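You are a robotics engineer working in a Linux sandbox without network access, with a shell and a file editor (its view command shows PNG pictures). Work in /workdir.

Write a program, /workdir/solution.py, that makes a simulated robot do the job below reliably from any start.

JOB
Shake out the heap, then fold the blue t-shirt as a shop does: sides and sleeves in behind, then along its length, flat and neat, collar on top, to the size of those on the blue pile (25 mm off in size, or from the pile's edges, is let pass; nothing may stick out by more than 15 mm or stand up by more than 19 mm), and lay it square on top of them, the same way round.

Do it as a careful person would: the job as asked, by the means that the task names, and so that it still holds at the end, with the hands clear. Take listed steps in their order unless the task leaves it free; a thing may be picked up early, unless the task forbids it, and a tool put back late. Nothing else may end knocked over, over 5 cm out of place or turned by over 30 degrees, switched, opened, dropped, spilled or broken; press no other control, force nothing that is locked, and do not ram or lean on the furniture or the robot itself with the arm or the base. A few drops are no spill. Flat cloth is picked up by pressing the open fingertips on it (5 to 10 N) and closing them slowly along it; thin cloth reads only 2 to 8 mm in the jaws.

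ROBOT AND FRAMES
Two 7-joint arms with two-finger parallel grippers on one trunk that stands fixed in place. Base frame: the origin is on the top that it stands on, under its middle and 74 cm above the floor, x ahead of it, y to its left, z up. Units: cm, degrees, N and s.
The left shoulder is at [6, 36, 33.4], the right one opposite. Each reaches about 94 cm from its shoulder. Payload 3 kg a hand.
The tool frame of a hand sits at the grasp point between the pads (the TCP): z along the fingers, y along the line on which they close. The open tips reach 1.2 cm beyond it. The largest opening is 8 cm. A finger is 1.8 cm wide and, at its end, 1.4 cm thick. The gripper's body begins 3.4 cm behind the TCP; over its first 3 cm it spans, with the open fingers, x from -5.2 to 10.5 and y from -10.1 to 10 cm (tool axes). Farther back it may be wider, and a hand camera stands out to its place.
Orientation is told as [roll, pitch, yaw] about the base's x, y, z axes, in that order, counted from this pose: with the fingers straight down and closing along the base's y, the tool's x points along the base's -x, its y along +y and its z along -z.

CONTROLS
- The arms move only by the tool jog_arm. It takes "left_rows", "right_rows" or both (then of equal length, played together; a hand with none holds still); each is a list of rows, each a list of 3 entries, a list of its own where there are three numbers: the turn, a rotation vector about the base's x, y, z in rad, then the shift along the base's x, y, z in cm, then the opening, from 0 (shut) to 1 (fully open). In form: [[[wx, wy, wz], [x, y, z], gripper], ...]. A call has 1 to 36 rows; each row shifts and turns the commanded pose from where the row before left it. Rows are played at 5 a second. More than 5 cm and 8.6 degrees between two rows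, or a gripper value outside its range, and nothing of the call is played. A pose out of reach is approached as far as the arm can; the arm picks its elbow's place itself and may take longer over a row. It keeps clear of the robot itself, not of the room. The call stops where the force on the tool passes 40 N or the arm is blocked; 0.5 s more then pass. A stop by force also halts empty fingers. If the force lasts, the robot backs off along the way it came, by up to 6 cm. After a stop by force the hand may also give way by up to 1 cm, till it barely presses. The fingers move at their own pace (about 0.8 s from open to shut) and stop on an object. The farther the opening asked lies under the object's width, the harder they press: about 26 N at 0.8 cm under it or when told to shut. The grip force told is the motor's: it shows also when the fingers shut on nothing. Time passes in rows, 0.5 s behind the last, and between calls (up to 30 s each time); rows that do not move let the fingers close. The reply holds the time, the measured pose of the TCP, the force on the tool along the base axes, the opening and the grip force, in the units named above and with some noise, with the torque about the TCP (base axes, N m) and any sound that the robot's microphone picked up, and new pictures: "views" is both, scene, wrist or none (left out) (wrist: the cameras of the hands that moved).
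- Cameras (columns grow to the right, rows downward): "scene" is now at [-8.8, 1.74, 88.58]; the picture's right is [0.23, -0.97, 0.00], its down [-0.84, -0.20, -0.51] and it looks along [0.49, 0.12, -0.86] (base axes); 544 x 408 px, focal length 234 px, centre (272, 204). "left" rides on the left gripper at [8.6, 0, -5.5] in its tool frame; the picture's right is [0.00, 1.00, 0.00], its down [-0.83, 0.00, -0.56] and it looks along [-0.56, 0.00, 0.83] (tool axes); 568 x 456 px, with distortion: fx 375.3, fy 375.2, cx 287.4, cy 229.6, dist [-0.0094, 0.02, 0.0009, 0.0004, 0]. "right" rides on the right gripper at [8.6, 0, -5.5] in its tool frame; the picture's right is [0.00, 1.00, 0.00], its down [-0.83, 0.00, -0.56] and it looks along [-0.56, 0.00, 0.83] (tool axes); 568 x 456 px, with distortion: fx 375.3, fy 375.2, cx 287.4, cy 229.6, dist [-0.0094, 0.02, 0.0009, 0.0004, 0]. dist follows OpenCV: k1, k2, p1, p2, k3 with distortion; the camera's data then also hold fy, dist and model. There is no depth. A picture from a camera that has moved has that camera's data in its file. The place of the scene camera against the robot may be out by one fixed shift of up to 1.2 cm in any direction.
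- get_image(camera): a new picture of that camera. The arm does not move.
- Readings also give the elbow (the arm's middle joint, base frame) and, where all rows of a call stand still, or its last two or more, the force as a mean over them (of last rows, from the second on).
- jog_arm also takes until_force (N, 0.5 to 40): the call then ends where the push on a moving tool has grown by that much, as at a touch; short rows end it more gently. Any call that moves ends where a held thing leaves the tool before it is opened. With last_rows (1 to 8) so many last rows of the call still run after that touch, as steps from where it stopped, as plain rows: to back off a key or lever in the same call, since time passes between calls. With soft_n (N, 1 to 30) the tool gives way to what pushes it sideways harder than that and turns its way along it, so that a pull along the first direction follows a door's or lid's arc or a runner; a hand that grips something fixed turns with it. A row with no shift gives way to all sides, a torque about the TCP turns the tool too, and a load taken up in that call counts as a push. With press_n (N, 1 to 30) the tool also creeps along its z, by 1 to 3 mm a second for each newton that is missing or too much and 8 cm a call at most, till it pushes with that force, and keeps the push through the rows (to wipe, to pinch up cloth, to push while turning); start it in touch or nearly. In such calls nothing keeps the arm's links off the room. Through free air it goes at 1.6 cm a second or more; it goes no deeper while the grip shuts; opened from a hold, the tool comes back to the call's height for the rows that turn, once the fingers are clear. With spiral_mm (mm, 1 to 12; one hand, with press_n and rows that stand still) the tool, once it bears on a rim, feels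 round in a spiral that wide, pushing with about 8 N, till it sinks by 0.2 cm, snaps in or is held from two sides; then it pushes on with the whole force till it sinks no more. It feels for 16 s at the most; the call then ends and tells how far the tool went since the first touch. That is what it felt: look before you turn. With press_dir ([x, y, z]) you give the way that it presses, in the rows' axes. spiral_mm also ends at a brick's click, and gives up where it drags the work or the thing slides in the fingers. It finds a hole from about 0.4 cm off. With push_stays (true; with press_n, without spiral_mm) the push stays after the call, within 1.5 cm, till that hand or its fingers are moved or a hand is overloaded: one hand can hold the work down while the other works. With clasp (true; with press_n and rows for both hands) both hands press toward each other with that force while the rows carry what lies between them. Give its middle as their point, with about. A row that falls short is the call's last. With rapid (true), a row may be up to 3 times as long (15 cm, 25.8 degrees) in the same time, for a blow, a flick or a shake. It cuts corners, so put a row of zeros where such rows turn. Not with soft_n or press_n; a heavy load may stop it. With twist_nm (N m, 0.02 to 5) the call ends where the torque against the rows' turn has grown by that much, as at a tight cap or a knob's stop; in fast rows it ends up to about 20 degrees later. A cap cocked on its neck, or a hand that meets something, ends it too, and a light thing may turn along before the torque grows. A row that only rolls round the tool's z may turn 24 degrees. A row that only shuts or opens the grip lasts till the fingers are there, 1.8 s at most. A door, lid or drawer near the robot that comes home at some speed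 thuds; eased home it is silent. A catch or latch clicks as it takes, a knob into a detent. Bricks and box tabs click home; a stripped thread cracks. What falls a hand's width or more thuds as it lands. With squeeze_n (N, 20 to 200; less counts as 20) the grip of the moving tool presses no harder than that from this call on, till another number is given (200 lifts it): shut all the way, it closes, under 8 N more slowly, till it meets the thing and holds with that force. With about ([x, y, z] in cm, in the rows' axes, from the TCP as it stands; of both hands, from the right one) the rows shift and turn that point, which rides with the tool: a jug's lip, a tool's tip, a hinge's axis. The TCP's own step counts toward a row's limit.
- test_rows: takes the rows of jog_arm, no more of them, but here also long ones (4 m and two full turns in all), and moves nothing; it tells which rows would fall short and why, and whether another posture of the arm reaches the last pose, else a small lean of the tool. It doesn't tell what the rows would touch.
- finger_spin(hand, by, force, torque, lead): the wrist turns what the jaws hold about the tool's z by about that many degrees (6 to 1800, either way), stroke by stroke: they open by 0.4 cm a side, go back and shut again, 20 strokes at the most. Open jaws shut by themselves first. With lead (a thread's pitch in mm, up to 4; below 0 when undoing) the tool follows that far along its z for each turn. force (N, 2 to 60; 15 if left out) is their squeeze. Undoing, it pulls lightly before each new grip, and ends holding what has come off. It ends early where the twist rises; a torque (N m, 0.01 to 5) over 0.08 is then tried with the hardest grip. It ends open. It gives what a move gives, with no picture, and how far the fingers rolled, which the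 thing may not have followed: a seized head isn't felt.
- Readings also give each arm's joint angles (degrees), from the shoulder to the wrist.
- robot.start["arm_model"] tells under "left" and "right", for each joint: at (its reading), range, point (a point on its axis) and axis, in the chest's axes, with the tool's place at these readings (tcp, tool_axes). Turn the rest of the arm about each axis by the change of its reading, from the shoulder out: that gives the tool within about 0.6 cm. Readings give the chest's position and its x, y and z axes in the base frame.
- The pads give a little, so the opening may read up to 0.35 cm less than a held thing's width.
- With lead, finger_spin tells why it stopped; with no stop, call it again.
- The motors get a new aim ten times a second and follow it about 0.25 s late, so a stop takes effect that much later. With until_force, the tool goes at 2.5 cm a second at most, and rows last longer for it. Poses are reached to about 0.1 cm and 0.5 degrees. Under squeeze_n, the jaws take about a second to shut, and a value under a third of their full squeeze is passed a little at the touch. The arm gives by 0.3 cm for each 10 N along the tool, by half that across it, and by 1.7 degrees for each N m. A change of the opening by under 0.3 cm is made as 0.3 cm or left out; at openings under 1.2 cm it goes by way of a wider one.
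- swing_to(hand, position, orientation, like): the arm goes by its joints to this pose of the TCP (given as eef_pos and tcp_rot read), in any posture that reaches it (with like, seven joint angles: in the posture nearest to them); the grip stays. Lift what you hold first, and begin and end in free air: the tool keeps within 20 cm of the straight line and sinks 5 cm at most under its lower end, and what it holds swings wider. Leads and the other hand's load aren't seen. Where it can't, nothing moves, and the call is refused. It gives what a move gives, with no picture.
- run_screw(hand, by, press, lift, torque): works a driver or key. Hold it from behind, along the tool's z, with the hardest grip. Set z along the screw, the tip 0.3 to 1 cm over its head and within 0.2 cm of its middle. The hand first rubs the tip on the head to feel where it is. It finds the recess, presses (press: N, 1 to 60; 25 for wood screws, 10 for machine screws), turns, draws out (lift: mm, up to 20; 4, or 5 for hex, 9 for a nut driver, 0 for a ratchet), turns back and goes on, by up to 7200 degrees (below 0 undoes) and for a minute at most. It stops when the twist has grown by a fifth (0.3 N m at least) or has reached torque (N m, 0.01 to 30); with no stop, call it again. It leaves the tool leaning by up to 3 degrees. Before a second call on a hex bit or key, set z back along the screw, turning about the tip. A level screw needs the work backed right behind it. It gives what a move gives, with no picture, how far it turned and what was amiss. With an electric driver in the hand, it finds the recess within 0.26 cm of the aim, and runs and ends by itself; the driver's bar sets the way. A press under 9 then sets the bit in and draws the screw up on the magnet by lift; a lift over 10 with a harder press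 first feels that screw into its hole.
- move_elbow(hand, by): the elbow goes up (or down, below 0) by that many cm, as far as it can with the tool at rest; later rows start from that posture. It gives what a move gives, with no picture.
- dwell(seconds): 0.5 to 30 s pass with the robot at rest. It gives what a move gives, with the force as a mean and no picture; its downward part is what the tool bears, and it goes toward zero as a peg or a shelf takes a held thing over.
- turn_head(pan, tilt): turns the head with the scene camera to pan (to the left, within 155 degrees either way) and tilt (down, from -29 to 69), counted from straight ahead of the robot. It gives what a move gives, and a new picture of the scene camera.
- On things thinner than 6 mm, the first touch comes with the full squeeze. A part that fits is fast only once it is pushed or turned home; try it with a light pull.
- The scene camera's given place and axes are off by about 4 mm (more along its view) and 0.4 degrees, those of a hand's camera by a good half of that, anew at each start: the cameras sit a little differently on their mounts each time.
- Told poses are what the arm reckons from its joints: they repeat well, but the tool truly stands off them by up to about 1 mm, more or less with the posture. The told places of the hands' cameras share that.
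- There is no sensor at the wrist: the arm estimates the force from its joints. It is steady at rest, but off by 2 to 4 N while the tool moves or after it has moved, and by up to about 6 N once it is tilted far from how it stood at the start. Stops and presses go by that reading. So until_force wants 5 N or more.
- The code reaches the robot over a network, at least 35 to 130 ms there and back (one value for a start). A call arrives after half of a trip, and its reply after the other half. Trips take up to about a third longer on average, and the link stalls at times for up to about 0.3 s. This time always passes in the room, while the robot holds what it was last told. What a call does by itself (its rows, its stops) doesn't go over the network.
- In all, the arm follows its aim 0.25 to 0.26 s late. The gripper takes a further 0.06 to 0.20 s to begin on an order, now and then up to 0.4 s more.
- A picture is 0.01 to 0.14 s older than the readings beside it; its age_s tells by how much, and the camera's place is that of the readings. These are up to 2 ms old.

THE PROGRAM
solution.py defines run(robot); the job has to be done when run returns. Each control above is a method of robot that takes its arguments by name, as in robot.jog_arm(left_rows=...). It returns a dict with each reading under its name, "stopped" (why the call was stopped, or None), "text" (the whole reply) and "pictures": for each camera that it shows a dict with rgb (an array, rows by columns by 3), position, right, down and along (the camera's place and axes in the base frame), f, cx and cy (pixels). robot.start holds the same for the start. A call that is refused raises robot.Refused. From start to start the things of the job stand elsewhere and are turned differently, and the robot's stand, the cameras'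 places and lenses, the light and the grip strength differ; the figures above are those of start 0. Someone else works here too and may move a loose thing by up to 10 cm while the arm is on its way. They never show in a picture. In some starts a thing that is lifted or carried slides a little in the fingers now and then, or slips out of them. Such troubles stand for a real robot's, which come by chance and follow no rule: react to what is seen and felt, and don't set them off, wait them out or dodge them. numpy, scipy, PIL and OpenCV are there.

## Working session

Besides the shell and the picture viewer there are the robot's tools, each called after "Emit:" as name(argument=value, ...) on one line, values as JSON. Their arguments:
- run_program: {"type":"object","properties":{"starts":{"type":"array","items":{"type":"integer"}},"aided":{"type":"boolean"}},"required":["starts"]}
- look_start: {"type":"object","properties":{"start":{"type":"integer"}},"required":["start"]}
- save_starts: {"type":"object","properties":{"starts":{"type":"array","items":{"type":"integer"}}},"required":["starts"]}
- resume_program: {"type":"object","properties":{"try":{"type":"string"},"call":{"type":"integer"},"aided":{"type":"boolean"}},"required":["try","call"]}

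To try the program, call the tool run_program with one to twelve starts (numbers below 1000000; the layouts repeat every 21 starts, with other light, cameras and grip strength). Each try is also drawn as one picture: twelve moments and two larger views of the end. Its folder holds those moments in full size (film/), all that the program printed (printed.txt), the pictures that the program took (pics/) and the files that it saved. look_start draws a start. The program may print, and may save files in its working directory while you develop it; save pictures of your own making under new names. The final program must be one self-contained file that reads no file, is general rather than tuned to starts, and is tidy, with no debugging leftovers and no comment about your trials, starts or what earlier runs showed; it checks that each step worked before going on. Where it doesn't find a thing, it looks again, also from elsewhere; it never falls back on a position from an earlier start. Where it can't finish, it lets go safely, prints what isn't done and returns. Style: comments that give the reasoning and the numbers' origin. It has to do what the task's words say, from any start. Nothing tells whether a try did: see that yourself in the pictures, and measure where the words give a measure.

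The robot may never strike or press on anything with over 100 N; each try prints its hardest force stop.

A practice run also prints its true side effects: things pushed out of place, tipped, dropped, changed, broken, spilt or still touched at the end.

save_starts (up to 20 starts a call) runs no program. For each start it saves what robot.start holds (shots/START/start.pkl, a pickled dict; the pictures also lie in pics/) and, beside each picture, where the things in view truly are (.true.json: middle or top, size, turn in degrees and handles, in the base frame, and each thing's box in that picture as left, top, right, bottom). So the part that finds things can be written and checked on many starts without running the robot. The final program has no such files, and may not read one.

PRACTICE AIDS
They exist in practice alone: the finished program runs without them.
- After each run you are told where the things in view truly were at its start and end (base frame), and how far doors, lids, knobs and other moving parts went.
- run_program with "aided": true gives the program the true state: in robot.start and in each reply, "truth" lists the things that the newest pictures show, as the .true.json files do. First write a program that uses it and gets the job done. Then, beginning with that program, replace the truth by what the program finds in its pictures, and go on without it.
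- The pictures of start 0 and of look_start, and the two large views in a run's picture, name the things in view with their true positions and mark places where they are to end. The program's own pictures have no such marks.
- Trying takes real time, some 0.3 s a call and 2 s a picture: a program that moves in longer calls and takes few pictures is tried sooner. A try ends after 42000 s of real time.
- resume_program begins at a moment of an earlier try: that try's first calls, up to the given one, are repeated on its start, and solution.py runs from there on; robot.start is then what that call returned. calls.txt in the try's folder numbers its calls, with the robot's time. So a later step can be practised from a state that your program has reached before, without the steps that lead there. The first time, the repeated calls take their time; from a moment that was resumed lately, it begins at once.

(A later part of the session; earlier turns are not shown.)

```bash
cd /workdir; cat src/d_cloth.py
```

```text
# ---------------------------------------------------------------- handling cloth

def pinch(bot, targets, opening, roomy=False):
    """Press the open fingertips on the cloth and close them; targets is {hand: (TCP, tool axes)}.
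    The tips reach 1.2 cm past the TCP and the arm gives 0.3 cm for 10 N, so a TCP at 1.2 to 1.6,
    by the cloth's thickness, presses with 5 to 10 N."""
    poses = {}
    for h, (p, R) in targets.items():
        # Lean only about the closing line, so that both fingers touch, and keep their edges' height.
        R = bot.arm[h].eased(np.add(p, [0, 0, 3]), R, axis=R[:, 1], roomy=roomy)
        poses[h] = np.add(p, [0, 0, 1.2 * (-R[2, 2] - 1) + 0.9 * abs(R[2, 0])]), R
    bot.move(**{h: (p + [0, 0, 7], R, opening) for h, (p, R) in poses.items()}, **FAST)
    # Slowly over the last 2 cm, or the touch is a blow; then shut by 1 cm a row, sinking a trace.
    steps = [(z, opening) for z in (2, 1.2, 0.7, 0.35, 0.1, 0, 0)]
    steps += [(-0.01 * k, g) for k, g in enumerate(np.arange(opening - 0.12, 0.15, -0.12), 1)]
    steps.append((steps[-1][0], 0))
    if bot.move(**{h: [(p + [0, 0, z], R, g) for z, g in steps] for h, (p, R) in poses.items()}, ease=False, touch=True):
        bot.jog(poses, [0.1, 0])  # too much cloth under the tips: ease off, and shut


def pinch_corner(bot, hand, p, R):
    pinch(bot, {hand: (p, R)}, 1.0, roomy=True)
    bot.check_hold([hand])


def pinch_through(bot, targets, opening, least, inward):
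    """Pinch with both hands. A hand that reads less than it should has caught only the upper
    layers: it tries again with a wider bite, shifted by inward. Gives how often each did."""
    shifts = both(lambda h: 0)
    for _ in range(3):
        pinch(bot, targets, opening)
        bot.jog(targets, [0.8, 0, 0, 0])  # the reading settles only once the tips are off the table
        targets = {h: (np.add(p, inward[h]), R) for h, (p, R) in targets.items()
                   if bot.state[h + '_opening'] < least[h]}
        if not targets or max(shifts.values()) == 2:
            break
        bot.move(**{h: [(None, None, opening), (None, None, opening)] for h in targets})
        shifts.update({h: shifts[h] + 1 for h in targets})
        opening = min(opening + 0.22, 1)
    bot.check_hold()
    return shifts


def shake(bot, hands, views='none'):
    bot.jog(hands, [-11, 0, 11, 0] * 2, rapid=True, views=views)
    bot.check_hold(hands)


def widen(bot, span, **options):
    """Draw the hands apart along y to that span, or till the cloth is taut; gives the span reached.
    8 N is twice the error of the force reading, and stretches the knit by about 4 cm."""
    more = (span - bot.pos('left')[1] + bot.pos('right')[1]) / 2
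    bot.move(**both(lambda h: (bot.pos(h) + [0, SIDE[h] * more, 0], None, 0)),
             step=0.5, ease=False, touch=True, until_force=8, **options)
    bot.check_hold()
    return bot.pos('left')[1] - bot.pos('right')[1]


def release(bot, opening, *shifts):
    """Open no wider than needed and leave by these shifts, so as not to disturb the cloth."""
    at = both(bot.pos)
    bot.move(**both(lambda h: [(None, None, opening)] + [(at[h] + s, None, opening) for s in shifts]), ease=False)


def withdraw(bot):
    """After a failure: set down what is held, and take the arms up to where they began."""
    start, at = bot.robot.start, both(bot.pos)
    back = max(0, np.mean([at[h][0] for h in HANDS]) - 40)  # so that nothing falls over the far edge
    down = {h: ([at[h][0] - back, at[h][1], min(at[h][2], 20)], bot.rot(h), 0) for h in HANDS if bot.holds(h)}
    for step in (lambda h: down.get(h, (None, None, None)),
                 lambda h: (None, None, 1),
                 lambda h: ([*bot.pos(h)[:2], max(bot.pos(h)[2], 22)], bot.rot(h), 1)):
        try:
            bot.move(**both(step), touch=True)
        except Failed:
            continue
    waiting = [h for h in HANDS if not bot.swing(h, start, start[h + '_joint angles'])]
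    for h in waiting:  # the other arm may have been in its way
        bot.swing(h, start, start[h + '_joint angles'])


# ---------------------------------------------------------------- shaking out

SIDE_SPAN = 54.6  # hem corner to sleeve corner along one side, just taut, with the lead below
LONG_SPAN = 74.0  # draws the diagonal taut, which is the longest way across the shirt
LEAD = 10.0  # the sleeve's corner stands out this far past the side seam, so it is held higher


def pick_up(bot):
    """Take the loose shirt by the tip that lies farthest from its middle. Gives the hand."""
    for elsewhere in (None, (39, 35), (30, -15)):
        things = (look(bot, elsewhere, 1.0) if elsewhere else survey(bot, 1.0)).things(bot.pile)
        if things and things[0].sum() * CELL ** 2 > 250:  # even a tight heap covers more
            break
    else:
        raise Failed('the shirt was not found')
    points = MAP[things[0]]
    outward = points - points.mean(0)
    in_reach = (points[:, 0] > 18) & (points[:, 0] < 56) & (np.abs(points[:, 1] + 2) < 38)
    spot, way = corner(points, outward[np.argmax(np.linalg.norm(outward, axis=1) * in_reach)], in_reach)
    hand = 'right' if spot[1] < 23 else 'left'
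    R = tool(nearest_angle(way + 90, -45 * SIDE[hand], 180))
    parked = {'left': ([47, 42, 40], across('left'), 1), 'right': ASIDE}
    bot.move(**{**parked, hand: ([40, 12 * SIDE[hand], 28], R, 1)}, **FAST)
    bot.move(**{hand: ([*spot, 20], R, 1)}, **FAST)
    pinch_corner(bot, hand, [*spot, 1.45], R)
    return hand


def take_lowest(bot, hand):
    """Shake the shirt from one hand and trail it over the table. The tip that hung lowest is a
    corner, and the other hand takes it."""
    s, other, p = SIDE[hand], OTHER[hand], bot.pos(hand)
    middle = 0 if hand == 'right' else -10  # keeps the shirt off the pile
    bot.move(**{hand: [([max(p[0], 36), 0.7 * p[1], max(p[2], 35)], None, 0),
                       ([46, middle - 10 * s, 80], across(hand, 10, 65), 0)],
                other: [(None, None, 1), ([47, -33 * s, 36], across(other), 1)]}, **FAST)
    shake(bot, [hand])
    bot.move(**{hand: ([46, middle + 38 * s, 40], across(hand, -10, 10), 0),
                other: ([46, middle - 18 * s, 30], across(other, 0, -10), 1)}, views='wrist')
    bot.check_hold([hand])
    points = View(bot.state['pictures'][other], 0.5).shirt(bot.pile)[0]
    spot, way = corner(points, [-0.1, -s])
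    pinch_corner(bot, other, [*spot, 1.3], tool(nearest_angle(way, 90 * s, 180)))


def hold_up(bot):
    """Stretch the shirt between the hands, shake it, and tell from its outline how it is held.
    Gives that, how far below the hands the corner hangs that is to be taken next, and its y where
    the hold alone does not tell which corner it is."""
    def hands(span, lead=0, middle=0):
        return both(lambda h: ([47, middle + SIDE[h] * span / 2, 60 + lead * (h == 'right')], across(h, -12, 20), 0))

    apart = np.linalg.norm(bot.pos('left') - bot.pos('right'))
    bot.move(**hands(np.clip(apart - 1, 26, 50)), rapid=True, step=7, turn=14)
    span = widen(bot, LONG_SPAN)
    long = span > 62  # a side is taut at 61 or less, a diagonal at 67 or more
    bot.move(**(hands(span - 3) if long else hands(min(span - 2, SIDE_SPAN), LEAD, -3)))
    shake(bot, HANDS, views='scene')
    depth, ink = hanging_outline(bot)
    lowest = depth.max()

    def at(percent, within=4):
        return np.median(depth[percent - within:percent + within + 1])

    # Between the sleeves hangs the hem, level, over two thirds of the span.
    if span > 57 and lowest > 40 and (depth > 0.85 * lowest).sum() > max(50, 0.87 * (depth > 0.6 * lowest).sum()):
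        return 'sleeves', at(50), None
    # Under a diagonal hangs the free sleeve, whose end makes a step of 20 cm on the hem's side.
    steps = depth[6:] - depth[:-6]
    left, right = steps[20:40].max(), -steps[55:75].min()
    if long and lowest > 32 and max(left, right) > 15:
        return 'diagonal' if left > right else 'mirrored', lowest, None
    # Under a side hangs the body's width of 48, then the other sleeve, then the shoulders.
    side = not long and 39 < at(37, 12) < 51 and lowest > 55 and depth.argmax() > 55 and at(90) > 40
    front = ink > 0.008  # the print is 3 to 6 % of the front
    if side and (span > 47 or not front):  # a shorter side has its sleeve wound up
        return 'side, front' if front else 'side, back', at(30, 10), None
    # Held by a hem corner and somewhere near the collar, a sleeve hangs just right of the middle.
    # It has to hang 25 cm to be laid on the table.
    tips = find_peaks(depth, height=max(25, 0.65 * lowest), prominence=2)[0]
    if (long or side) and len(tips):
        tip = min(tips, key=lambda percent: abs(percent - 58))
        return 'askew', depth[tip], np.interp(tip, (0, 100), [bot.pos(h)[1] for h in HANDS])
    return 'other', None, None


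def change_corner(bot, hand, toward, depth, at_y):
    """Trail the shirt's lower edge onto the table, so that it points toward the robot or away from
    it. While the other hand keeps the shirt up, this one lets go and takes the corner that reaches
    farthest that way."""
    s, y = SIDE[hand], both(lambda h: bot.pos(h)[1] - SIDE[h])
    if toward[0] < 0:
        x = 25 if hand == 'right' else 29  # the lowest point touches down here, still within reach
        stations = [(x, depth + 4, -42), (x + 3, depth - 3, -42), (50, max(depth + x - 49, 6), -15)]
        eye, yaw = ([36, 6 * s + 11 * toward[1], 32], tool(-80 * s, -20, 14 * s), 1), -45 * s
    else:
        stations = [(47, depth + 4, -12), (44, depth - 3, -15), (np.interp(depth, (25, 39), (33.5, 28)), max(depth - 19, 10), -42)]
        eye, yaw = ([49, 10 + 10 * s, 32], tool(-80 * s, 0, 14 * s), 1), -120 * s
    bot.move(**both(lambda h: [([x, y[h], z], across(h, lean, 10), 0) for x, z, lean in stations]))
    bot.check_hold([OTHER[hand]])
    bot.move(**{hand: [(None, None, 1), (bot.pos(hand) + [0, 0, 8], None, 1), eye]}, views='wrist', **FAST)
    points = View(bot.state['pictures'][hand], 0.5).shirt(bot.pile)[0]
    among = s * (points[:, 1] - y[OTHER[hand]]) > 12  # what rises to the other hand is no corner
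    if at_y is not None:
        among &= np.abs(points[:, 1] - at_y) < 8
    spot, way = corner(points, toward, among)
    pinch_corner(bot, hand, [*spot, 1.3], tool(nearest_angle(way, yaw, 90)))


# For each hold: the hand that changes, and the direction that singles out its next corner. The way
# leads from either diagonal to both sleeves, on to the last diagonal, and on to a side. A hem corner
# that was pinched on its back would later be laid down folded over. Only under the sleeves or a side
# is it known which face of it comes to lie on top, so the left hand takes its last grip from there.
# Under a diagonal the sleeve hangs behind the hem, and so is trailed away from the robot.
NEXT = {'mirrored': ('right', (-1, -0.6)), 'diagonal': ('left', (1, 0.35)), 'sleeves': ('left', (-1, 1)),
        'last diagonal': ('right', (1, 0.35)), 'side, back': ('left', (1, 1)), 'askew': ('right', (1, 0))}


def shake_out(bot):
    """Work from whatever the hands hold to the side hold with the print toward the robot."""
    took, mishaps = [], 0  # the hands in the order in which they took hold
    source = {}  # for each hand that has a corner, the hold from which it took it
    if all(bot.holds(h) for h in HANDS):  # a grip left from a failed fold is not at a corner
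        bot.move(left=(None, None, 1))
    for _ in range(22):  # nearly three times the longest regular way
        try:
            holding = [h for h in HANDS if bot.holds(h)]
            source = {h: source[h] for h in holding if h in source}
            if not holding:
                took.append(pick_up(bot))
            elif len(holding) == 1:
                took.append(OTHER[holding[0]])
                take_lowest(bot, holding[0])
                source[took[-1]] = 'one hand'
            else:
                hold, depth, at_y = hold_up(bot)
                if hold == 'side, front' and len(source) == 2:
                    return
                if hold == 'diagonal' and source.get('left') in ('sleeves', 'side, back'):
                    hold = 'last diagonal'
                if hold == 'askew' and 'left' not in source:
                    hold = 'other'
                hand, toward = NEXT.get(hold, (None, None))
                if hand is None or took[-3:] == [hand] * 3:  # one grip is poor: renew them, the older first
                    bot.move(**{OTHER[took[-1]]: (None, None, 1)})
                    continue
                took.append(hand)
                change_corner(bot, hand, toward, depth, at_y)
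                source[hand] = hold
            mishaps = 0
        except Failed as why:
            print('Taking hold again:', why)
            mishaps += 1
            if mishaps > 1:
                withdraw(bot)
    raise Failed('the shirt could not be shaken out')


# ---------------------------------------------------------------- folding

FAR_EDGE = 53.1  # where the hands lay down the far fold; the table ends at 57
HEM_HANG = 35.5  # below the hand on the fold line: the body's 48, less 10.2, less half the pinch
SPREAD = 2.5  # by which the strip widens as it is folded and carried, when its bends open


def lay_face_up(bot):
    """Let the lower part sink onto the table near the robot, and draw the held side out from there.
    That lays the far half flat, which is where the fold line is."""
    y, lead, end = both(lambda h: bot.pos(h)[1]), {'left': 0, 'right': LEAD}, {'left': 50, 'right': 54.5}
    bot.move(**both(lambda h: [([22, y[h], 57 + lead[h]], across(h, -40, 10), 0),
                               ([22, y[h], 32 + lead[h]], across(h, -42, 5), 0),
                               ([22 + lead[h] / 2, y[h], 25 + lead[h] / 2], across(h, -42, 5), 0),
                               ([end[h] - 8, y[h], 10], across(h, -30), 0),
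                               ([end[h], y[h] - 0.6 * SIDE[h], 3], across(h, -25), 0)]))  # slack, or it snaps back
    bot.check_hold()
    release(bot, 0.5, [2, 0, 3], [3, 0, 12])


def fold_line(bot):
    """The ends of the line on which the far side folds. The body is 48 wide and the pile 27.5, so at
    the hem the line runs 10.2 inside the side seam. The shoulder has no such edge and lies askew:
    there the line passes 24.5 from the sleeve's outer corner, along the shoulder's outline."""
    points, lines = survey(bot, 0.3).shirt(bot.pile)
    if not lines:
        raise Failed('the print does not face up')
    hem = points[points[:, 0] > 35, 1].max(initial=-99)
    seam = np.median([extent(points, 1, hem - d)[1] for d in range(5, 18)])
    cuff = points[np.argmax(points @ [1, -0.3])]
    ring = points[np.abs(np.linalg.norm(points - cuff, axis=1) - 24.5) < 0.3]
    bot.require(seam > 46 and cuff[0] > 49.5 and cuff[1] < hem - 42, 'the side was not laid flat')
    return {'left': np.array([seam - 10.2, extent(points, 0, seam - 10.2)[1]]), 'right': ring[ring[:, 1].argmin()]}


def flare(bot):
    """How far the strip's near edge stands out from a straight line, as the head sees it."""
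    points = View(bot.state['pictures']['scene'], 1.0).shirt(bot.pile)[0]
    return np.median([extent(points, 1, y)[0] for y in range(-30, 0, 2)]) - points[points[:, 1] > -30, 0].min()


def s_curve(bot, hand, hem):
    """A hand's stations (x, z, lean) for laying the hanging shirt in an S; the hem hangs that far.
    The bends of the two folds take up 2.8 cm of what still hangs at the turn, and the later steps
    give that back, most of all at the collar."""
    hanging, early, dip = bot.pile.width - 0.5, 0, 0
    if hand == 'left':
        # The hem hangs 10 less than the sleeve. Its hand dips early, so that it too trails the right
        # way, and lets at least 5.7 cm lie down, or the bend would not hold it under.
        hanging, early, dip = min(bot.pile.width + 0.5, hem - 5.7), 8.5, min(HEM_HANG - hem, 1.8)
    near = FAR_EDGE - hanging
    return [(near + 15, hanging + 16 - early - dip, -20), (near + 1.5, hanging + 4.5 - dip, -35),
            (near - 2, hanging, -40), (near + 4, hanging - 6, -40), (FAR_EDGE - 6, 6, -30), (FAR_EDGE, 2.4, -30)]


def fold_sides(bot):
    """Lift the shirt by the fold line: the far side and sleeve drop behind. Lower it toward the
    robot till just the folded width still hangs, so that the near side and sleeve lie face down,
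    and lay the front over them."""
    opening = 0.58  # gathers 4.6 cm: enough to hold both layers, little enough for a sharp fold
    ends = fold_line(bot)
    # At the hem, the back may end short of the front. Both together read 3 mm or more, one 2.5.
    spots = {'left': [*ends['left'] - [0, 3], 1.2], 'right': [*ends['right'] + [0, 1.6], 1.3]}
    bot.move(**both(lambda h: ([*spots[h][:2], 22], across(h), opening)), **FAST)
    shifts = pinch_through(bot, both(lambda h: (spots[h], across(h))), opening, {'left': 0.27, 'right': 0.24},
                           both(lambda h: (0, -1.5 * SIDE[h], 0)))

    def way(span, stations):
        return both(lambda h: [([x, -7 + SIDE[h] * span / 2, z], across(h, lean), 0) for x, z, lean in stations(h)])

    top = (48, 52, -5)
    bot.move(**way(np.linalg.norm(bot.pos('left') - bot.pos('right')), lambda h: [(42, 25, -10), top]))
    bot.prepare(**way(60, lambda h: [top] + s_curve(bot, h, HEM_HANG)))
    span = widen(bot, 63.4 - 1.5 * sum(shifts.values()), views='scene')  # the line's 68, less the ends beyond the pinches
    hem = min(np.median(hanging_outline(bot)[0][2:7]), HEM_HANG)
    bot.require(hem > 27, 'the hem was not caught by both layers')  # else its end would hang straight down
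    for less in (0, 1.5, 3):  # a flare is a hem that did not turn under: lay it again as if it were shorter
        if less:
            bot.move(**way(span - 0.7, lambda h: [(46, 25, -15), top]))
            shake(bot, HANDS)
        bot.move(**way(span - 0.7, lambda h: s_curve(bot, h, max(hem, 27) - less)), views='scene')
        bot.check_hold()
        if flare(bot) < 1.3:
            break
    release(bot, 0.35, [2.5, 0, 0.3], [5, 0, 1.5], [5, 0, 12])


def see_strip(bot):
    """Check the strip. Gives the half that is to lie on top, as a rectangle as wide as the strip
    is at the fold, and where the print begins in it."""
    points, lines = survey(bot, 1.0).shirt(bot.pile)
    pile = bot.pile
    ys = np.arange(points[:, 1].min() + 8, points[:, 1].max() - 3)
    if len(ys) < 40 or not lines:
        raise Failed('the sides were not folded in')
    slope, x = np.polyfit(ys, [extent(points, 1, y).mean() for y in ys], 1)
    axis = Rect((x, 0), heading((slope, 1)))
    points, ink = axis.local(points), axis.local(np.vstack(lines))
    collar, hem = points[:, 0].min(), points[:, 0].max()
    length = pile.length + 0.3  # the fold's bend takes up the rest
    widths = [np.ptp(extent(points, 0, collar + d)) for d in np.arange(8, length)]
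    bot.require(abs(np.median(widths) + SPREAD - pile.width) < 2, 'the shirt is not as wide as the pile')
    bot.require(np.abs(points[:, 1]).max() < np.median(widths) / 2 + 2, 'a corner sticks out at the side')
    bot.require(62 < hem - collar < 2 * length + 2, 'the shirt does not lie at its full length')
    edges = extent(points, 0, collar + length)
    middle = collar + length / 2, edges.mean()
    print_place = print_start(ink) - middle
    bot.require(np.abs(print_place - bot.print_place).max() < 3, 'the print does not lie as on the pile')
    return Rect(axis.at(*middle), axis.angle, length, np.ptp(edges)), print_place


def by_the_sides(rect, width, near, shifts=None):
    """Poses for holding a folded shirt of that width by its two sides, at a place along the
    rectangle: 1.6 cm inside the near side, and 2.2 inside the far one, whose lower layers end
    sooner. The hands lean apart to make room for their bodies, and both cameras face away from
    the robot."""
    def pose(hand, along, z, lean=0, stretch=0):
        side, inside = (1, 1.6) if hand == near else (-1, 2.2)
        apart = 5 if hand == near else 20 if hand == 'right' else 12
        return (np.r_[rect.at(along, side * ((width + stretch) / 2 - inside)), z] + (shifts[hand] if shifts else 0),
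                tool(rect.angle + 90, *(lean * rect.u - side * apart * rect.v)), 0)
    return pose


def take_by_the_sides(bot, pose, along, z, opening):
    """Here the shirt is four to six layers thick, which read 5 mm or more. Gives by how much
    each hand had to move inward to get them."""
    bot.move(**both(lambda h: (pose(h, along, 24)[0] + [0, 14 * SIDE[h], 0], pose(h, along, 24)[1], opening)), **FAST)
    bot.untwist(max(HANDS, key=lambda h: bot.pos(h)[0]))  # the far hand has turned a long way round
    bot.move(**both(lambda h: (*pose(h, along, 16)[:2], opening)), **FAST)
    inward = both(lambda h: 0.035 * (pose(OTHER[h], along, z)[0] - pose(h, along, z)[0]))  # 0.8 cm
    shifts = pinch_through(bot, both(lambda h: pose(h, along, z)[:2]), opening, both(lambda h: 0.47), inward)
    return both(lambda h: shifts[h] * inward[h])


def leave_by_the_sides(bot, way):
    bot.check_hold()
    try:
        release(bot, 0.5, [0, 0, 0], [*way, 4], [*way, 9])
        bot.move(**both(lambda h: (bot.pos(h) + [0, 14 * SIDE[h], 9], None, 1)), **FAST)
        bot.move(left=([48, 30, 40], tool(-30, -10), 1), right=ASIDE, **FAST)
    except Failed:  # the arms were in each other's way; the shirt is none the worse for it
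        withdraw(bot)


def fold_length(bot, top):
    """Lift the strip by the fold and carry that over the collar, which draws the hem half in.
    Coming back on an arc about the collar lays the upper half flat over it. The hem half is left
    doubled; it straightens when the shirt is drawn onto the pile."""
    fold = top.length / 2
    shifts = take_by_the_sides(bot, by_the_sides(top, top.width, 'left'), fold, 1.4, 0.85)  # a wide bite
    pose = by_the_sides(top, top.width, 'left', shifts)
    bot.move(**both(lambda h: [pose(h, fold, 6, 0, 0.6), pose(h, fold - 22, 24, -30 * (h == 'left'), 1)]))
    bot.check_hold()
    bot.move(**both(lambda h: [pose(h, fold - back, z, -15, 1) for back, z in ((14, 24), (5.5, 14), (-1, 3))]))
    leave_by_the_sides(bot, top.u)


def see_packet(bot, top):
    """Check the folded shirt on the table. Gives its fold, as a rectangle of no length."""
    points = look(bot, top.centre + [0, 14], 2.0).shirt(bot.pile)[0]
    packet = Rect.around(points, top.angle)
    bot.require(abs(packet.length - top.length) < 4 and packet.width < bot.pile.width + 3,
                'the shirt did not fold cleanly along its length')
    points = top.local(points)
    sides = np.median([extent(points, 0, points[:, 0].max() - d) for d in (4, 5, 6, 7)], axis=0)
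    ends = [np.median([extent(points, 1, side + s * d)[1] for d in (2, 3, 4)]) for side, s in zip(sides, (1, -1))]
    skew = np.degrees(np.arctan2(ends[0] - ends[1], np.ptp(sides) - 6))
    return Rect(top.at(np.mean(ends), sides.mean()), top.angle + skew, 0, np.ptp(sides))


def draw_onto_pile(bot, top, fold):
    """Take the folded shirt by its fold and draw it up the pile's collar end and along the pile.
    Held 24 cm up, the hem half hangs straight, and the last 10 cm of both halves still keep to
    the surface, whose drag pulls the layers straight."""
    opening, pile = 0.65, bot.pile
    bite = 0.4 - 4 * opening  # one finger comes down just on the fold
    shifts = take_by_the_sides(bot, by_the_sides(fold, fold.width, 'right'), bite, 1.6, opening)
    start, over = (by_the_sides(rect, fold.width, 'right', shifts) for rect in (fold, pile))
    # Squaring a skewed fold would swing the collar aside by three times as much, so most of the skew is kept.
    lead = both(lambda h: 0.75 * SIDE[h] * (fold.width / 2 - 2) * (fold.u @ top.v))
    bot.move(**both(lambda h: [start(h, bite + 1, 6, 0, 0.6), over(h, lead[h] - 22, 24, 0, 1)]))
    bot.check_hold()
    end = pile.length / 2 - 3.2  # the fold unfurls this far ahead of the fingers
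    stations = ((-3, 24, 0), (7.5, 17, 5), (end, PILE_TOP + 3, 15))
    bot.move(**both(lambda h: [over(h, along + lead[h], z, lean, 1) for along, z, lean in stations]), step=3)
    leave_by_the_sides(bot, pile.u)


def check_stack(bot, print_place):
    """The shirt has the pile's colour, so its place on the pile is told by its print, and what
    sticks out by the outline of both."""
    pile = bot.pile
    look(bot, pile.centre, STACK_TOP)
    edges, face = (View(bot.state['pictures']['left'], z) for z in (STACK_TOP, PILE_TOP + 2.5))
    stack = max(edges.things(), key=lambda thing: (pile.outside(MAP[thing]) < 0).sum(), default=None)
    ink = MAP[face.ink & (pile.outside(MAP) < 0)]
    if stack is None or len(ink) < 50:
        raise Failed('the shirt is not seen on the pile')
    bot.require(pile.outside(MAP[stack]).max() < 2.3, 'the shirt sticks out over the pile')
    bot.require(np.abs(print_start(pile.local(ink)) - print_place).max() < 2.5, 'the shirt is not square on the pile')
    bot.outline = outline(stack, pile)


def clear_pile(bot):
    """Take a badly laid shirt away from the pile, and let it down in a heap on the right. It is
    taken by what lies beside the pile, or else from on top."""
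    R = across('right')
    for along in (-8, 0, 8):
        beside = [thing for thing in survey(bot, 1.0).things(bot.pile) if thing.sum() * CELL ** 2 > 150]
        x, y, z = *bot.pile.at(along, 0), PILE_TOP + 1.5
        if beside:
            x, y, z = *MAP.reshape(-1, 2)[ndi.distance_transform_edt(beside[0]).argmax()], 1.5
        try:
            bot.move(left=([47, 55, 40], across('left'), 1), right=([x, y, 22], R, 1), **FAST)
            pinch_corner(bot, 'right', [x, y, z], R)
            bot.move(right=[([max(x, 36), y, 35], None, 0), ([46, 0, 80], across('right', 10, 65), 0),
                            ([38, -24, 68], across('right', 0, 30), 0), ([40, -24, 14], across('right', -25), 0)])
            bot.check_hold(['right'])
            bot.move(right=[(None, None, 1), (None, None, 1), ASIDE])
            return
        except Failed as why:
            print('Taking the shirt off again:', why)
            withdraw(bot)
    raise Failed('the shirt could not be taken off the pile')


# ---------------------------------------------------------------- the job

ATTEMPTS = 4
PATIENCE = 1200  # s, three times what the job takes; an attempt begun later is the last


def fold_and_stack(bot):
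    if bot.home:  # the pile is in the way of the unfolded shirt
        see_pile(bot, PILE_TOP)
        return_pile(bot, PILE_TOP)
    shake_out(bot)
    lay_face_up(bot)
    fold_sides(bot)
    top, print_place = see_strip(bot)
    fold_length(bot, top)
    fetch_pile(bot, see_packet(bot, top))
    fold = see_packet(bot, top)
    try:
        draw_onto_pile(bot, top, fold)
        check_stack(bot, print_place)
    except Failed:
        withdraw(bot)
        clear_pile(bot)
        raise


def run(robot):
    bot, undone, z = Bot(robot), [], PILE_TOP
    try:
        bot.call('turn_head', pan=0, tilt=55)  # takes in the table and a shirt held up over it
        find_pile(bot)
        for attempt in range(1, ATTEMPTS + 1):
            last = attempt == ATTEMPTS or bot.state['time'] > PATIENCE
            bot.flaws = undone if last else None
            try:
                fold_and_stack(bot)
                z = STACK_TOP
                break
            except Failed as why:
                print(f'Attempt {attempt} failed: {why}')
            if bot.home or last or not any(bot.holds(h) for h in HANDS):
                withdraw(bot)
            if last:
                undone.append('the shirt is not folded and laid on the pile')
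                break
        if bot.home:
            return_pile(bot, z)
    except Failed as why:
        undone.append(str(why))
        withdraw(bot)
    print('Not done: ' + '; '.join(undone) if undone else 'The shirt lies folded on the pile.')
```

```bash
cd /workdir; cat src/a_robot.py src/b_see.py
```

```text
"""Shake out a t-shirt, fold it as a shop does and lay it on the pile.

1. Shake out: the hands pass the shirt from corner to corner, shaking it each time, till they
   hold it by one side (sleeve in the right hand, hem in the left) with the print toward the robot.
2. Sides in: it is laid face up, lifted by the line on which that side folds, and laid again in
   an S, which puts both sides and sleeves behind. That leaves a strip across the table.
3. Along its length: the strip is lifted by its middle and the hem half drawn under the collar half.
4. Onto the pile: a folded shirt keeps its shape only while two hands draw it over a surface, and
   the right hand cannot do that where the pile stands. So the pile is slid on its board to the
   shirt, the shirt is drawn up onto it, and the pile is slid back to its place.
Each step is checked in a picture; a poor result is shaken out and folded again.

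Units are cm, degrees and N, in the base frame.
"""
import cv2
import numpy as np
from scipy import ndimage as ndi
from scipy.signal import find_peaks
from scipy.spatial import cKDTree
from scipy.spatial.transform import Rotation

HANDS = ('left', 'right')
SIDE = {'left': 1, 'right': -1}
OTHER = {'left': 'right', 'right': 'left'}
FAST = dict(rapid=True, step=9, turn=16)  # for empty hands: about 60 % of the longest rapid row


class Failed(Exception):
    """A step did not leave what the next one needs."""


def both(f):
    return {h: f(h) for h in HANDS}


# ---------------------------------------------------------------- geometry

DOWN = np.diag([-1., 1., -1.])  # the tool's axes at roll, pitch and yaw 0


def unit(angle):
    return np.array([np.cos(np.radians(angle)), np.sin(np.radians(angle))])


def heading(d):
    return np.degrees(np.arctan2(d[1], d[0]))


def nearest_angle(angle, wanted, period):
    return (angle - wanted + period / 2) % period - period / 2 + wanted


def rotation(vector):
    return cv2.Rodrigues(np.asarray(vector, float))[0]


def rotation_vector(R):
    return cv2.Rodrigues(R)[0].ravel()


def tool(yaw, lean_x=0, lean_y=0):
    """Tool axes: fingers down and turned by yaw, then leant so that they point toward +x and +y."""
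    return rotation(np.radians([lean_y, -lean_x, 0])) @ rotation([0, 0, np.radians(yaw)]) @ DOWN


def tool_angles(R):
    """The arguments of tool() that give R."""
    lean = unit(heading(R[:, 2])) * np.degrees(np.arccos(np.clip(-R[2, 2], -1, 1)))
    return np.r_[-heading((tool(0, *lean).T @ R)[:, 0]), lean]


def across(hand, lean_x=0, lean_in=0):
    """Fingers that close along x, across an edge stretched between the hands; camera outward."""
    return tool(-SIDE[hand] * 90, lean_x, -SIDE[hand] * lean_in)


class Rect:
    """A rectangle on the table. u runs from its collar end to its other end, v to the left of u."""

    def __init__(self, centre, angle, length=0.0, width=0.0):
        self.centre, self.angle = np.array(centre, float), angle
        self.length, self.width = length, width
        self.u, self.v = unit(angle), unit(angle + 90)

    @staticmethod
    def around(points, angle):
        """The smallest one round the points, with u within 45 degrees of that angle."""
        axes = Rect((0, 0), nearest_angle(cv2.minAreaRect(points.astype(np.float32))[2], angle, 90))
        q = axes.local(points)
        return Rect(axes.at(*(q.min(0) + q.max(0)) / 2), axes.angle, *np.ptp(q, axis=0))

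    def at(self, along, aside):
        return self.centre + self.u * along + self.v * aside

    def local(self, points):
        return (points - self.centre) @ np.c_[self.u, self.v]

    def outside(self, points):
        """How far each point lies beyond the edges (below 0: inside)."""
        return (np.abs(self.local(points)) - [self.length / 2, self.width / 2]).max(-1)

    def moved(self, centre, angle):
        return Rect(centre, angle, self.length, self.width)


# ---------------------------------------------------------------- the arms

class Arm:
    """An arm's kinematics. The robot does not keep its elbows off the walls, so each path is
    followed on this model before it is played."""

    UPPER, FORE = 32.7, 39.3  # shoulder to elbow and elbow to wrist, as arm_model has them
    HAND, OFFSET = 21.0, 8.8  # the wrist lies this far behind the TCP and beside the tool's axis

    def __init__(self, start, hand):
        model, chest = start['arm_model'][hand], np.array(start['chest position'])
        self.side = SIDE[hand]
        self.at, self.range = np.array(model['at']), np.array(model['range'])
        self.points = np.array(model['point']) + chest
        self.axes = np.array(model['axis']) / np.linalg.norm(model['axis'], axis=1)[:, None]
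        self.tcp, self.tool = np.array(model['tcp']) + chest, np.array(model['tool_axes']).T
        self.shoulder = self.points[1]

    def forward(self, q):
        """TCP, tool axes, and the joints' points and axes at these joint angles."""
        R, t, points, axes = np.eye(3), np.zeros(3), np.empty((7, 3)), np.empty((7, 3))
        for i, angle in enumerate(np.radians(q - self.at)):
            points[i], axes[i] = R @ self.points[i] + t, R @ self.axes[i]
            turn = rotation(axes[i] * angle)
            R, t = turn @ R, turn @ (t - points[i]) + points[i]
        return R @ self.tcp + t, R @ self.tool, points, axes

    def step(self, q, p, R, swivel=0.0):
        """A damped least-squares step toward a pose, swinging the elbow by swivel on the way.
        Gives the new angles, and the joints' points and the pose's error before the step."""
        tcp, axes_now, points, axes = self.forward(q)
        error = np.r_[(p - tcp) / 100, 0.3 * rotation_vector(R @ axes_now.T)]  # 1 rad counts as 0.3 m
        r = (tcp - points) / 100
        speed = axes[:, [1, 2, 0]] * r[:, [2, 0, 1]] - axes[:, [2, 0, 1]] * r[:, [1, 2, 0]]
        J = np.vstack([speed.T, 0.3 * axes.T])
        d = J.T @ np.linalg.solve(J @ J.T + (1e-4 + error @ error / 2) * np.eye(6), error)
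        if swivel:
            free = np.linalg.svd(J)[2][-1]
            elbow = np.cross(axes[:3], points[3] - points[:3]).T @ free[:3]
            sense = np.sign(elbow @ np.cross(points[4] - points[0], points[3] - points[0]))
            d += free * np.radians(swivel) * sense
        d *= min(1, 0.3 / (np.abs(d).max() + 1e-9))
        return np.clip(q + np.degrees(d), *self.range.T), points, 100 * np.linalg.norm(error)

    @staticmethod
    def swivel(points):
        """The elbow's angle from the top of its circle round the line from shoulder to wrist."""
        line = (points[4] - points[0]) / np.linalg.norm(points[4] - points[0])
        level, elbow = np.cross([0, 0, 1], line), points[3] - points[0]
        return np.degrees(np.arctan2(elbow @ level, elbow @ np.cross(line, level)))

    def room(self, q, points, walls_only=False):
        """What is left, in cm, before the elbow or wrist meets the wall behind, the wall on the
        right or the head's post (the links' thickness is allowed for); also, scaled to match,
        before a joint's limit, a low elbow, or a twisted upper arm that stands nearly upright,
        from where the shoulder may spin round."""
        elbow = points[3]
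        walls = min(elbow[0] + 11, elbow[1] + 40, points[4:, 1].min() + 46, np.hypot(*elbow[:2]) - 18)
        if walls_only:
            return walls
        joints = np.minimum(q - self.range[:, 0], self.range[:, 1] - q).min()
        return min(walls, (joints - 2) / 2, (60 - abs(self.swivel(points))) / 5, (40 + abs(q[1]) - abs(q[2])) / 5)

    def follow(self, q, poses, walls_only=False):
        """How many of the poses the arm passes with room to spare, and the least room on the way."""
        least = 99
        needed = min(-2 if walls_only else 0, self.room(q, self.forward(q)[2], walls_only) - 0.3)
        for n, (p, R, _) in enumerate(poses):
            for _ in range(4):
                q, points, error = self.step(q, p, R)
            room = self.room(q, points, walls_only)
            if room < needed or (error > 1.5 and not walls_only):
                return n, least
            least = min(least, room)
        return len(poses), least

    def rise(self, reach):
        """The upper arm's angle over the level (rad), elbow up, with the wrist at shoulder + reach."""
        d = np.linalg.norm(reach, axis=-1)
        cosine = (self.UPPER ** 2 + d * d - self.FORE ** 2) / (2 * self.UPPER * d)
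        return np.arcsin(reach[..., 2] / d) + np.arccos(np.clip(cosine, -1, 1))

    def postures(self, q):
        """Other joint angles for the same pose: elbow up, then swung ever farther to each side."""
        p, R, points, _ = self.forward(q)
        reach = points[4] - points[0]
        upright = q
        for roll in (0, 60, -60):
            # The elbow sits 14.6 degrees off the upper arm's axis.
            k = [-self.side * heading(reach), 90 - 14.6 - np.degrees(self.rise(reach)), 0, q[3], 0, 60, q[6] + roll]
            k = np.clip(k, *self.range.T)
            for _ in range(25):
                k, _, error = self.step(k, p, R)
            if error < 0.05:
                upright = k
                break
        for steps in (0, 2, -2, 4, -4, 6, -6):
            k = upright
            for swivel in [8 * np.sign(steps)] * abs(steps) + [0] * 3:
                k = self.step(k, p, R, swivel)[0]
            yield k

    def eased(self, p, R, axis=None, roomy=False):
        """R, leant (about axis, or toward the shoulder) by the least that keeps the wrist 27 to
        67 cm from the shoulder, where the arm is neither folded up nor stretched out, and the
        elbow off the walls. Roomy: a little more, where that takes the wrist out to 31 cm."""
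        level = np.r_[unit(heading(p - self.shoulder) - 90), 0]
        axis = level if axis is None else axis
        leans, z = np.radians(np.arange(-70, 71, 2.0))[:, None], R[:, 2]
        z = z * np.cos(leans) + np.cross(axis, z) * np.sin(leans) + axis * (axis @ z) * (1 - np.cos(leans))
        beside = np.cross(level, z)
        beside /= np.linalg.norm(beside, axis=1)[:, None]
        reach = p - self.HAND * z - self.OFFSET * beside - self.shoulder
        d = np.linalg.norm(reach, axis=1)
        outward = reach[:, :2] / np.linalg.norm(reach[:, :2], axis=1)[:, None]
        elbow = self.shoulder[:2] + self.UPPER * np.cos(self.rise(reach))[:, None] * outward
        lack = np.maximum.reduce([d - 67, 27 - d, -8 - elbow[:, 0], -41 - elbow[:, 1], 0 * d])
        lack += 0.05 * roomy * np.maximum(31 - d, 0)
        return rotation(axis * leans[np.argmin(lack + 0.5 * np.abs(leans[:, 0])), 0]) @ R

    def wound(self, p, yaw):
        """That yaw, give or take full turns, as the last joint's range allows it at p. The range's
        middle is 45 degrees off the line from the shoulder."""
        return nearest_angle(yaw, heading(p - self.shoulder) - 45 * self.side, 360)


class Bot:
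    """The robot, moved along waypoints (position, tool axes, opening; None keeps what is),
    and what it knows of the job."""

    def __init__(self, robot):
        self.robot, self.state = robot, robot.start
        self.arm = both(lambda h: Arm(robot.start, h))
        self.grip = both(lambda h: 1.0)
        self.pile = None  # where the pile is
        self.outline = None  # points round it, in its own axes
        self.print_place = None  # where its top shirt's print begins, in the same axes
        self.home = None  # where it belongs, while it is away from there
        self.flaws = None  # on the last attempt: what is amiss, in place of starting over

    def call(self, name, **arguments):
        try:
            self.state = getattr(self.robot, name)(**arguments)
        except self.robot.Refused as why:
            raise Failed(f'{name} was refused: {why}')
        return self.state

    def pos(self, hand):
        return np.array(self.state[hand + '_eef_pos'], float)

    def rot(self, hand):
        return Rotation.from_euler('xyz', self.state[hand + '_tcp_rot'], degrees=True).as_matrix() @ DOWN

    def joints(self, hand):
        return np.array(self.state[hand + '_joint angles'], float)

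    def holds(self, hand):
        """Cloth reads 2 mm or more in the jaws, nothing reads about 0."""
        return self.grip[hand] == 0 and self.state[hand + '_opening'] > 0.12

    def check_hold(self, hands=HANDS):
        for h in hands:
            if not self.holds(h):
                raise Failed(f'the {h} hand has no cloth')

    def require(self, ok, flaw):
        if not ok and self.flaws is None:
            raise Failed(flaw)
        if not ok:
            self.flaws.append(flaw)

    def path(self, ways, step=4.8, turn=8.4, ease=True):
        """The waypoints cut into rows' poses, equally many for each hand. With ease, the tool
        may lean where the arm needs it."""
        poses = {h: [] for h in ways}
        now = {h: (self.pos(h), self.rot(h), self.grip[h]) for h in ways}
        for waypoints in zip(*ways.values()):
            goal, angles, swing, rows = {}, {}, {}, 1
            for h, waypoint in zip(ways, waypoints):
                arm = self.arm[h]
                p, R, grip = (old if new is None else new for new, old in zip(waypoint, now[h]))
                p = np.array(p, float)
                R = arm.eased(p, R) if ease and waypoint[1] is not None else R
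                goal[h], angles[h] = (p, R, grip), tool_angles(now[h][1])
                swing[h] = tool_angles(R) - angles[h]
                swing[h][0] = nearest_angle(swing[h][0], 0, 360)
                if abs(swing[h][0]) > 90:  # a big turn goes the way round that the wrist can
                    swing[h][0] = arm.wound(p, angles[h][0] + swing[h][0]) - arm.wound(now[h][0], angles[h][0])
                rows = max(rows, np.linalg.norm(p - now[h][0]) / step, 1.04 * np.linalg.norm(swing[h]) / turn)
            for t in np.linspace(0, 1, int(np.ceil(rows)) + 1)[1:]:
                for h in ways:
                    p, R = now[h][0] + (goal[h][0] - now[h][0]) * t, tool(*(angles[h] + swing[h] * t))
                    poses[h].append((p, self.arm[h].eased(p, R) if ease and t < 1 else R, goal[h][2]))
            now = goal
        return poses

    def posture(self, hand, poses, spare=0):
        """Give the arm the posture in which it gets farthest along the poses, and tell how many
        of them to play next. The posture is changed only well above the table."""
        arm, q = self.arm[hand], self.joints(hand)
        n, room = arm.follow(q, poses)
        high, empty = self.pos(hand)[2] > 12, self.grip[hand] > 0
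        twisted = empty and (abs(q[2]) > 45 or abs(arm.swivel(arm.forward(q)[2])) > 30)
        if high and (n < len(poses) or twisted or (spare and room < spare)):
            best, score = q, n + min(room, 3) / 10 - 0.5 * twisted
            for k in arm.postures(q):
                strays = np.linalg.norm(arm.forward((q + k) / 2)[0] - self.pos(hand))
                if arm.room(k, arm.forward(k)[2]) < 0 or (strays > 4 and not empty):
                    continue
                passed, room = arm.follow(k, poses)
                if passed + min(room, 3) / 10 > score + 0.05 and (passed == len(poses) or n < 4):
                    best, score = k, passed + min(room, 3) / 10
                if score >= len(poses) + 0.25:
                    break
            if best is not q and self.swing(hand, self.state, best):
                n = arm.follow(self.joints(hand), poses)[0]
        if n < len(poses) and (n < 4 or not high):  # the robot copes with its own limits
            n = arm.follow(self.joints(hand), poses, walls_only=True)[0]
        return n if n == len(poses) else max(n - 1, min(n, 1))

    def swing(self, hand, readings, joints):
        try:
            self.call('swing_to', hand=hand, position=list(readings[hand + '_eef_pos']),
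                      orientation=list(readings[hand + '_tcp_rot']), like=[float(a) for a in joints])
        except Failed:
            return False
        return True

    def untwist(self, hand):
        """Bring the elbow to the top of its circle."""
        self.swing(hand, self.state, next(self.arm[hand].postures(self.joints(hand))))

    def prepare(self, ease=True, **ways):
        """Choose the postures now for a path on which they cannot be changed."""
        for hand, poses in self.path(ways, ease=ease).items():
            self.posture(hand, poses, spare=1.0)

    def move(self, left=None, right=None, step=4.8, turn=8.4, ease=True, views='none', touch=False,
             exact=True, **options):
        """Go along the waypoints, by at most step and turn a row. Tells whether the move was
        stopped, which is a failure unless a touch was expected."""
        ways = {h: w if isinstance(w, list) else [w] for h, w in zip(HANDS, (left, right)) if w is not None}
        poses = self.path(ways, step, turn, ease)
        goal = {h: poses[h][-1][0] for h in ways}
        longest = np.array([0.149, 4.99]) * (3 if options.get('rapid') else 1)  # a row's limits
        while True:
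            n = min(36, *(self.posture(h, poses[h]) for h in ways))
            if n == 0:
                raise Failed('there is no room for the arm')
            rows = {h + '_rows': [] for h in ways}
            for h in ways:
                p, R = self.pos(h), self.rot(h)
                for to_p, to_R, self.grip[h] in poses[h][:n]:
                    w, d = (v * min(1, most / (np.linalg.norm(v) + 1e-9))
                            for v, most in zip((rotation_vector(to_R @ R.T), to_p - p), longest))
                    rows[h + '_rows'].append([w.tolist(), d.tolist(), float(self.grip[h])])
                    p, R = p + d, rotation(w) @ R
                poses[h] = poses[h][n:]
            done = not any(poses.values())
            stopped = self.call('jog_arm', views=views if done or touch else 'none', **rows, **options)['stopped']
            if stopped and touch:
                return True
            if stopped:
                self.check_hold([h for h in ways if self.grip[h] == 0])
                raise Failed(stopped)
            if done:
                break
        if exact and any(np.linalg.norm(self.pos(h) - goal[h]) > 3 for h in ways):
            raise Failed('a hand did not get where it was sent')
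        return False

    def jog(self, hands, shifts, **options):
        """The same plain rows for each of these hands, with the fingers shut."""
        self.grip.update({h: 0.0 for h in hands})
        rows = [[[0, 0, 0], [0, 0, z], 0] for z in shifts]
        return self.call('jog_arm', **{h + '_rows': rows for h in hands}, **options)


# ---------------------------------------------------------------- seeing

CELL = 0.25  # of the map into which pictures are laid; about two pixels of a hand's camera
MAP = np.stack(np.meshgrid(np.arange(70, -10, -CELL), np.arange(100, -55, -CELL), indexing='ij'), -1)
PILE_TOP = 4.7  # a board of 0.8 and two folded shirts of about 2
STACK_TOP = 6.5  # where the outline is widest once the third shirt lies on them
ASIDE = ([50, -38, 26], across('right', -10), 1)  # the right hand, out of the left camera's view


def seen_at(picture, mask, points):
    """The picture's mask at the places where these points show in it."""
    d = points - np.asarray(picture['position'])
    depth = np.maximum(d @ picture['along'], 1e-3)
    x, y = d @ picture['right'] / depth, d @ picture['down'] / depth
    if 'dist' in picture:
        k1, k2, p1, p2, k3 = picture['dist']
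        r2 = np.minimum(x * x + y * y, 2.0)
        gain = 1 + k1 * r2 + k2 * r2 ** 2 + k3 * r2 ** 3
        x, y = (x * gain + 2 * p1 * x * y + p2 * (r2 + 2 * x * x),
                y * gain + p1 * (r2 + 2 * y * y) + 2 * p2 * x * y)
    column = picture['cx'] + picture['f'] * x
    row = picture['cy'] + picture.get('fy', picture['f']) * y
    return cv2.remap(*(a.astype(np.float32) for a in (mask, column, row)), cv2.INTER_LINEAR) > 0.5


def cloth_and_ink(picture, points):
    """Which points show blue cloth, and which of them show its print. Blueness is a ratio of
    colours, which shade does not change, taken against the picture's least blue parts, which
    takes out the camera's colour cast; the cloth lies about 0.6 above them."""
    log = np.log(cv2.GaussianBlur(picture['rgb'].astype(np.float32), (0, 0), 0.8) + 8)
    blueness = log[..., 2] - (log[..., 0] + log[..., 1]) / 2
    blue = blueness > np.median(blueness[blueness < np.percentile(blueness, 5) + 0.35]) + 0.3
    cloth = seen_at(picture, ndi.binary_fill_holes(ndi.binary_closing(blue, iterations=2) | blue), points)
    return cloth, ndi.binary_erosion(cloth, iterations=4) & ~seen_at(picture, blue, points)


def pieces(mask, least):
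    """The mask's connected parts of more than so many cells, largest first."""
    labels, count = ndi.label(mask)
    sizes = np.bincount(labels.ravel(), minlength=count + 1)
    return [labels == k for k in 1 + np.argsort(-sizes[1:]) if sizes[k] > least]


class View:
    """A picture laid onto the level plane at height z, as seen from above."""

    def __init__(self, picture, z):
        self.camera, self.z = np.asarray(picture['position']), z
        self.cloth, self.ink = cloth_and_ink(picture, np.dstack([MAP, np.full(MAP.shape[:2], z)]))

    def things(self, pile=None):
        """The blue things of over 30 square cm, apart from what the pile covers."""
        cloth = self.cloth
        for z in (0, PILE_TOP) if pile else ():
            scale = (self.camera[2] - z) / (self.camera[2] - self.z)
            cloth = cloth & (pile.outside(self.camera[:2] + (MAP - self.camera[:2]) * scale) > 2)
        return pieces(ndi.binary_opening(cloth, iterations=2), 30 / CELL ** 2)

    def shirt(self, pile):
        """The loose shirt's points, and those of each line of its print (the lines run along x)."""
        things = self.things(pile)
        if not things:
            raise Failed('the shirt is not in view')
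        ink = self.ink & things[0]
        lines = [MAP[line & ink] for line in pieces(ndi.binary_dilation(ink, np.ones((7, 1))), 40)]
        return MAP[things[0]], [line for line in lines if len(line) > 15]


def look(bot, at, z):
    """Look straight down on a place with the left hand's camera, which is set 34 degrees off the
    fingers. They hide the far side, so the hand stands a little beyond the place."""
    bot.move(left=([at[0] + 9, at[1], 45], tool(0, -34), 1), right=ASIDE, views='wrist', exact=False, **FAST)
    return View(bot.state['pictures']['left'], z)


def survey(bot, z):
    """Look down from high enough to see all 68 cm of the shirt lying across the table."""
    bot.move(left=[([48, 20, 30], across('left', -10), 1), ([43, 0, 51], tool(-3, -28, -7), 1)],
             right=[([50, -33, 22], *ASIDE[1:]), ASIDE], views='wrist', **FAST)
    return View(bot.state['pictures']['left'], z)


def corner(points, toward, among=True):
    """Where to pinch the corner, among these points, that reaches farthest that way, and the way it
    points. A blunt end is a shoulder or a fold, so a right angle, which fills a quarter of a circle
    less than an edge does, counts as 10 cm farther. 3 cm in from the tip leaves room for the cloth
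    to slide a little in the fingers."""
    if not np.any(among):
        raise Failed('no corner of the shirt lies within reach')
    filled = cKDTree(points).query_ball_point(points, 5, return_length=True) * CELL ** 2 / (np.pi * 5 ** 2)
    tip = points[np.argmax(np.where(among, points @ unit(heading(toward)) - 40 * filled, -np.inf))]
    way = heading(tip - points[np.linalg.norm(points - tip, axis=1) < 6.5].mean(0))
    return tip - 3 * unit(way), way


def extent(points, axis, value):
    """The least and the greatest other coordinate of the points that have this one."""
    line = points[np.abs(points[:, axis] - value) < 0.6, 1 - axis]
    if not len(line):
        raise Failed('the shirt does not lie as it should')
    return np.array([line.min(), line.max()])


def print_start(ink):
    """The middle of the print's upper edge, in the axes that its points are given in."""
    return np.array([np.percentile(ink[:, 0], 1), np.mean(np.percentile(ink[:, 1], [1, 99]))])


def hanging_outline(bot):
    """From the scene picture, at each hundredth of the way from the left hand to the right: how
    far below the hands the cloth ends. Also the share of it that shows print."""
    left, right = bot.pos('left'), bot.pos('right')
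    drop = np.arange(0, 80, 0.5)[:, None]
    points = left + (right - left) * np.linspace(0, 1, 101)[None, :, None] - drop[..., None] * [0, 0, 1]
    cloth, ink = cloth_and_ink(bot.state['pictures']['scene'], points)
    parts = pieces(cloth & (points[..., 2] > -3), 100)
    if not parts:
        raise Failed('nothing is seen hanging from the hands')
    cloth = parts[0]
    return np.where(cloth, drop, 0).max(0), ink[cloth].mean()
```

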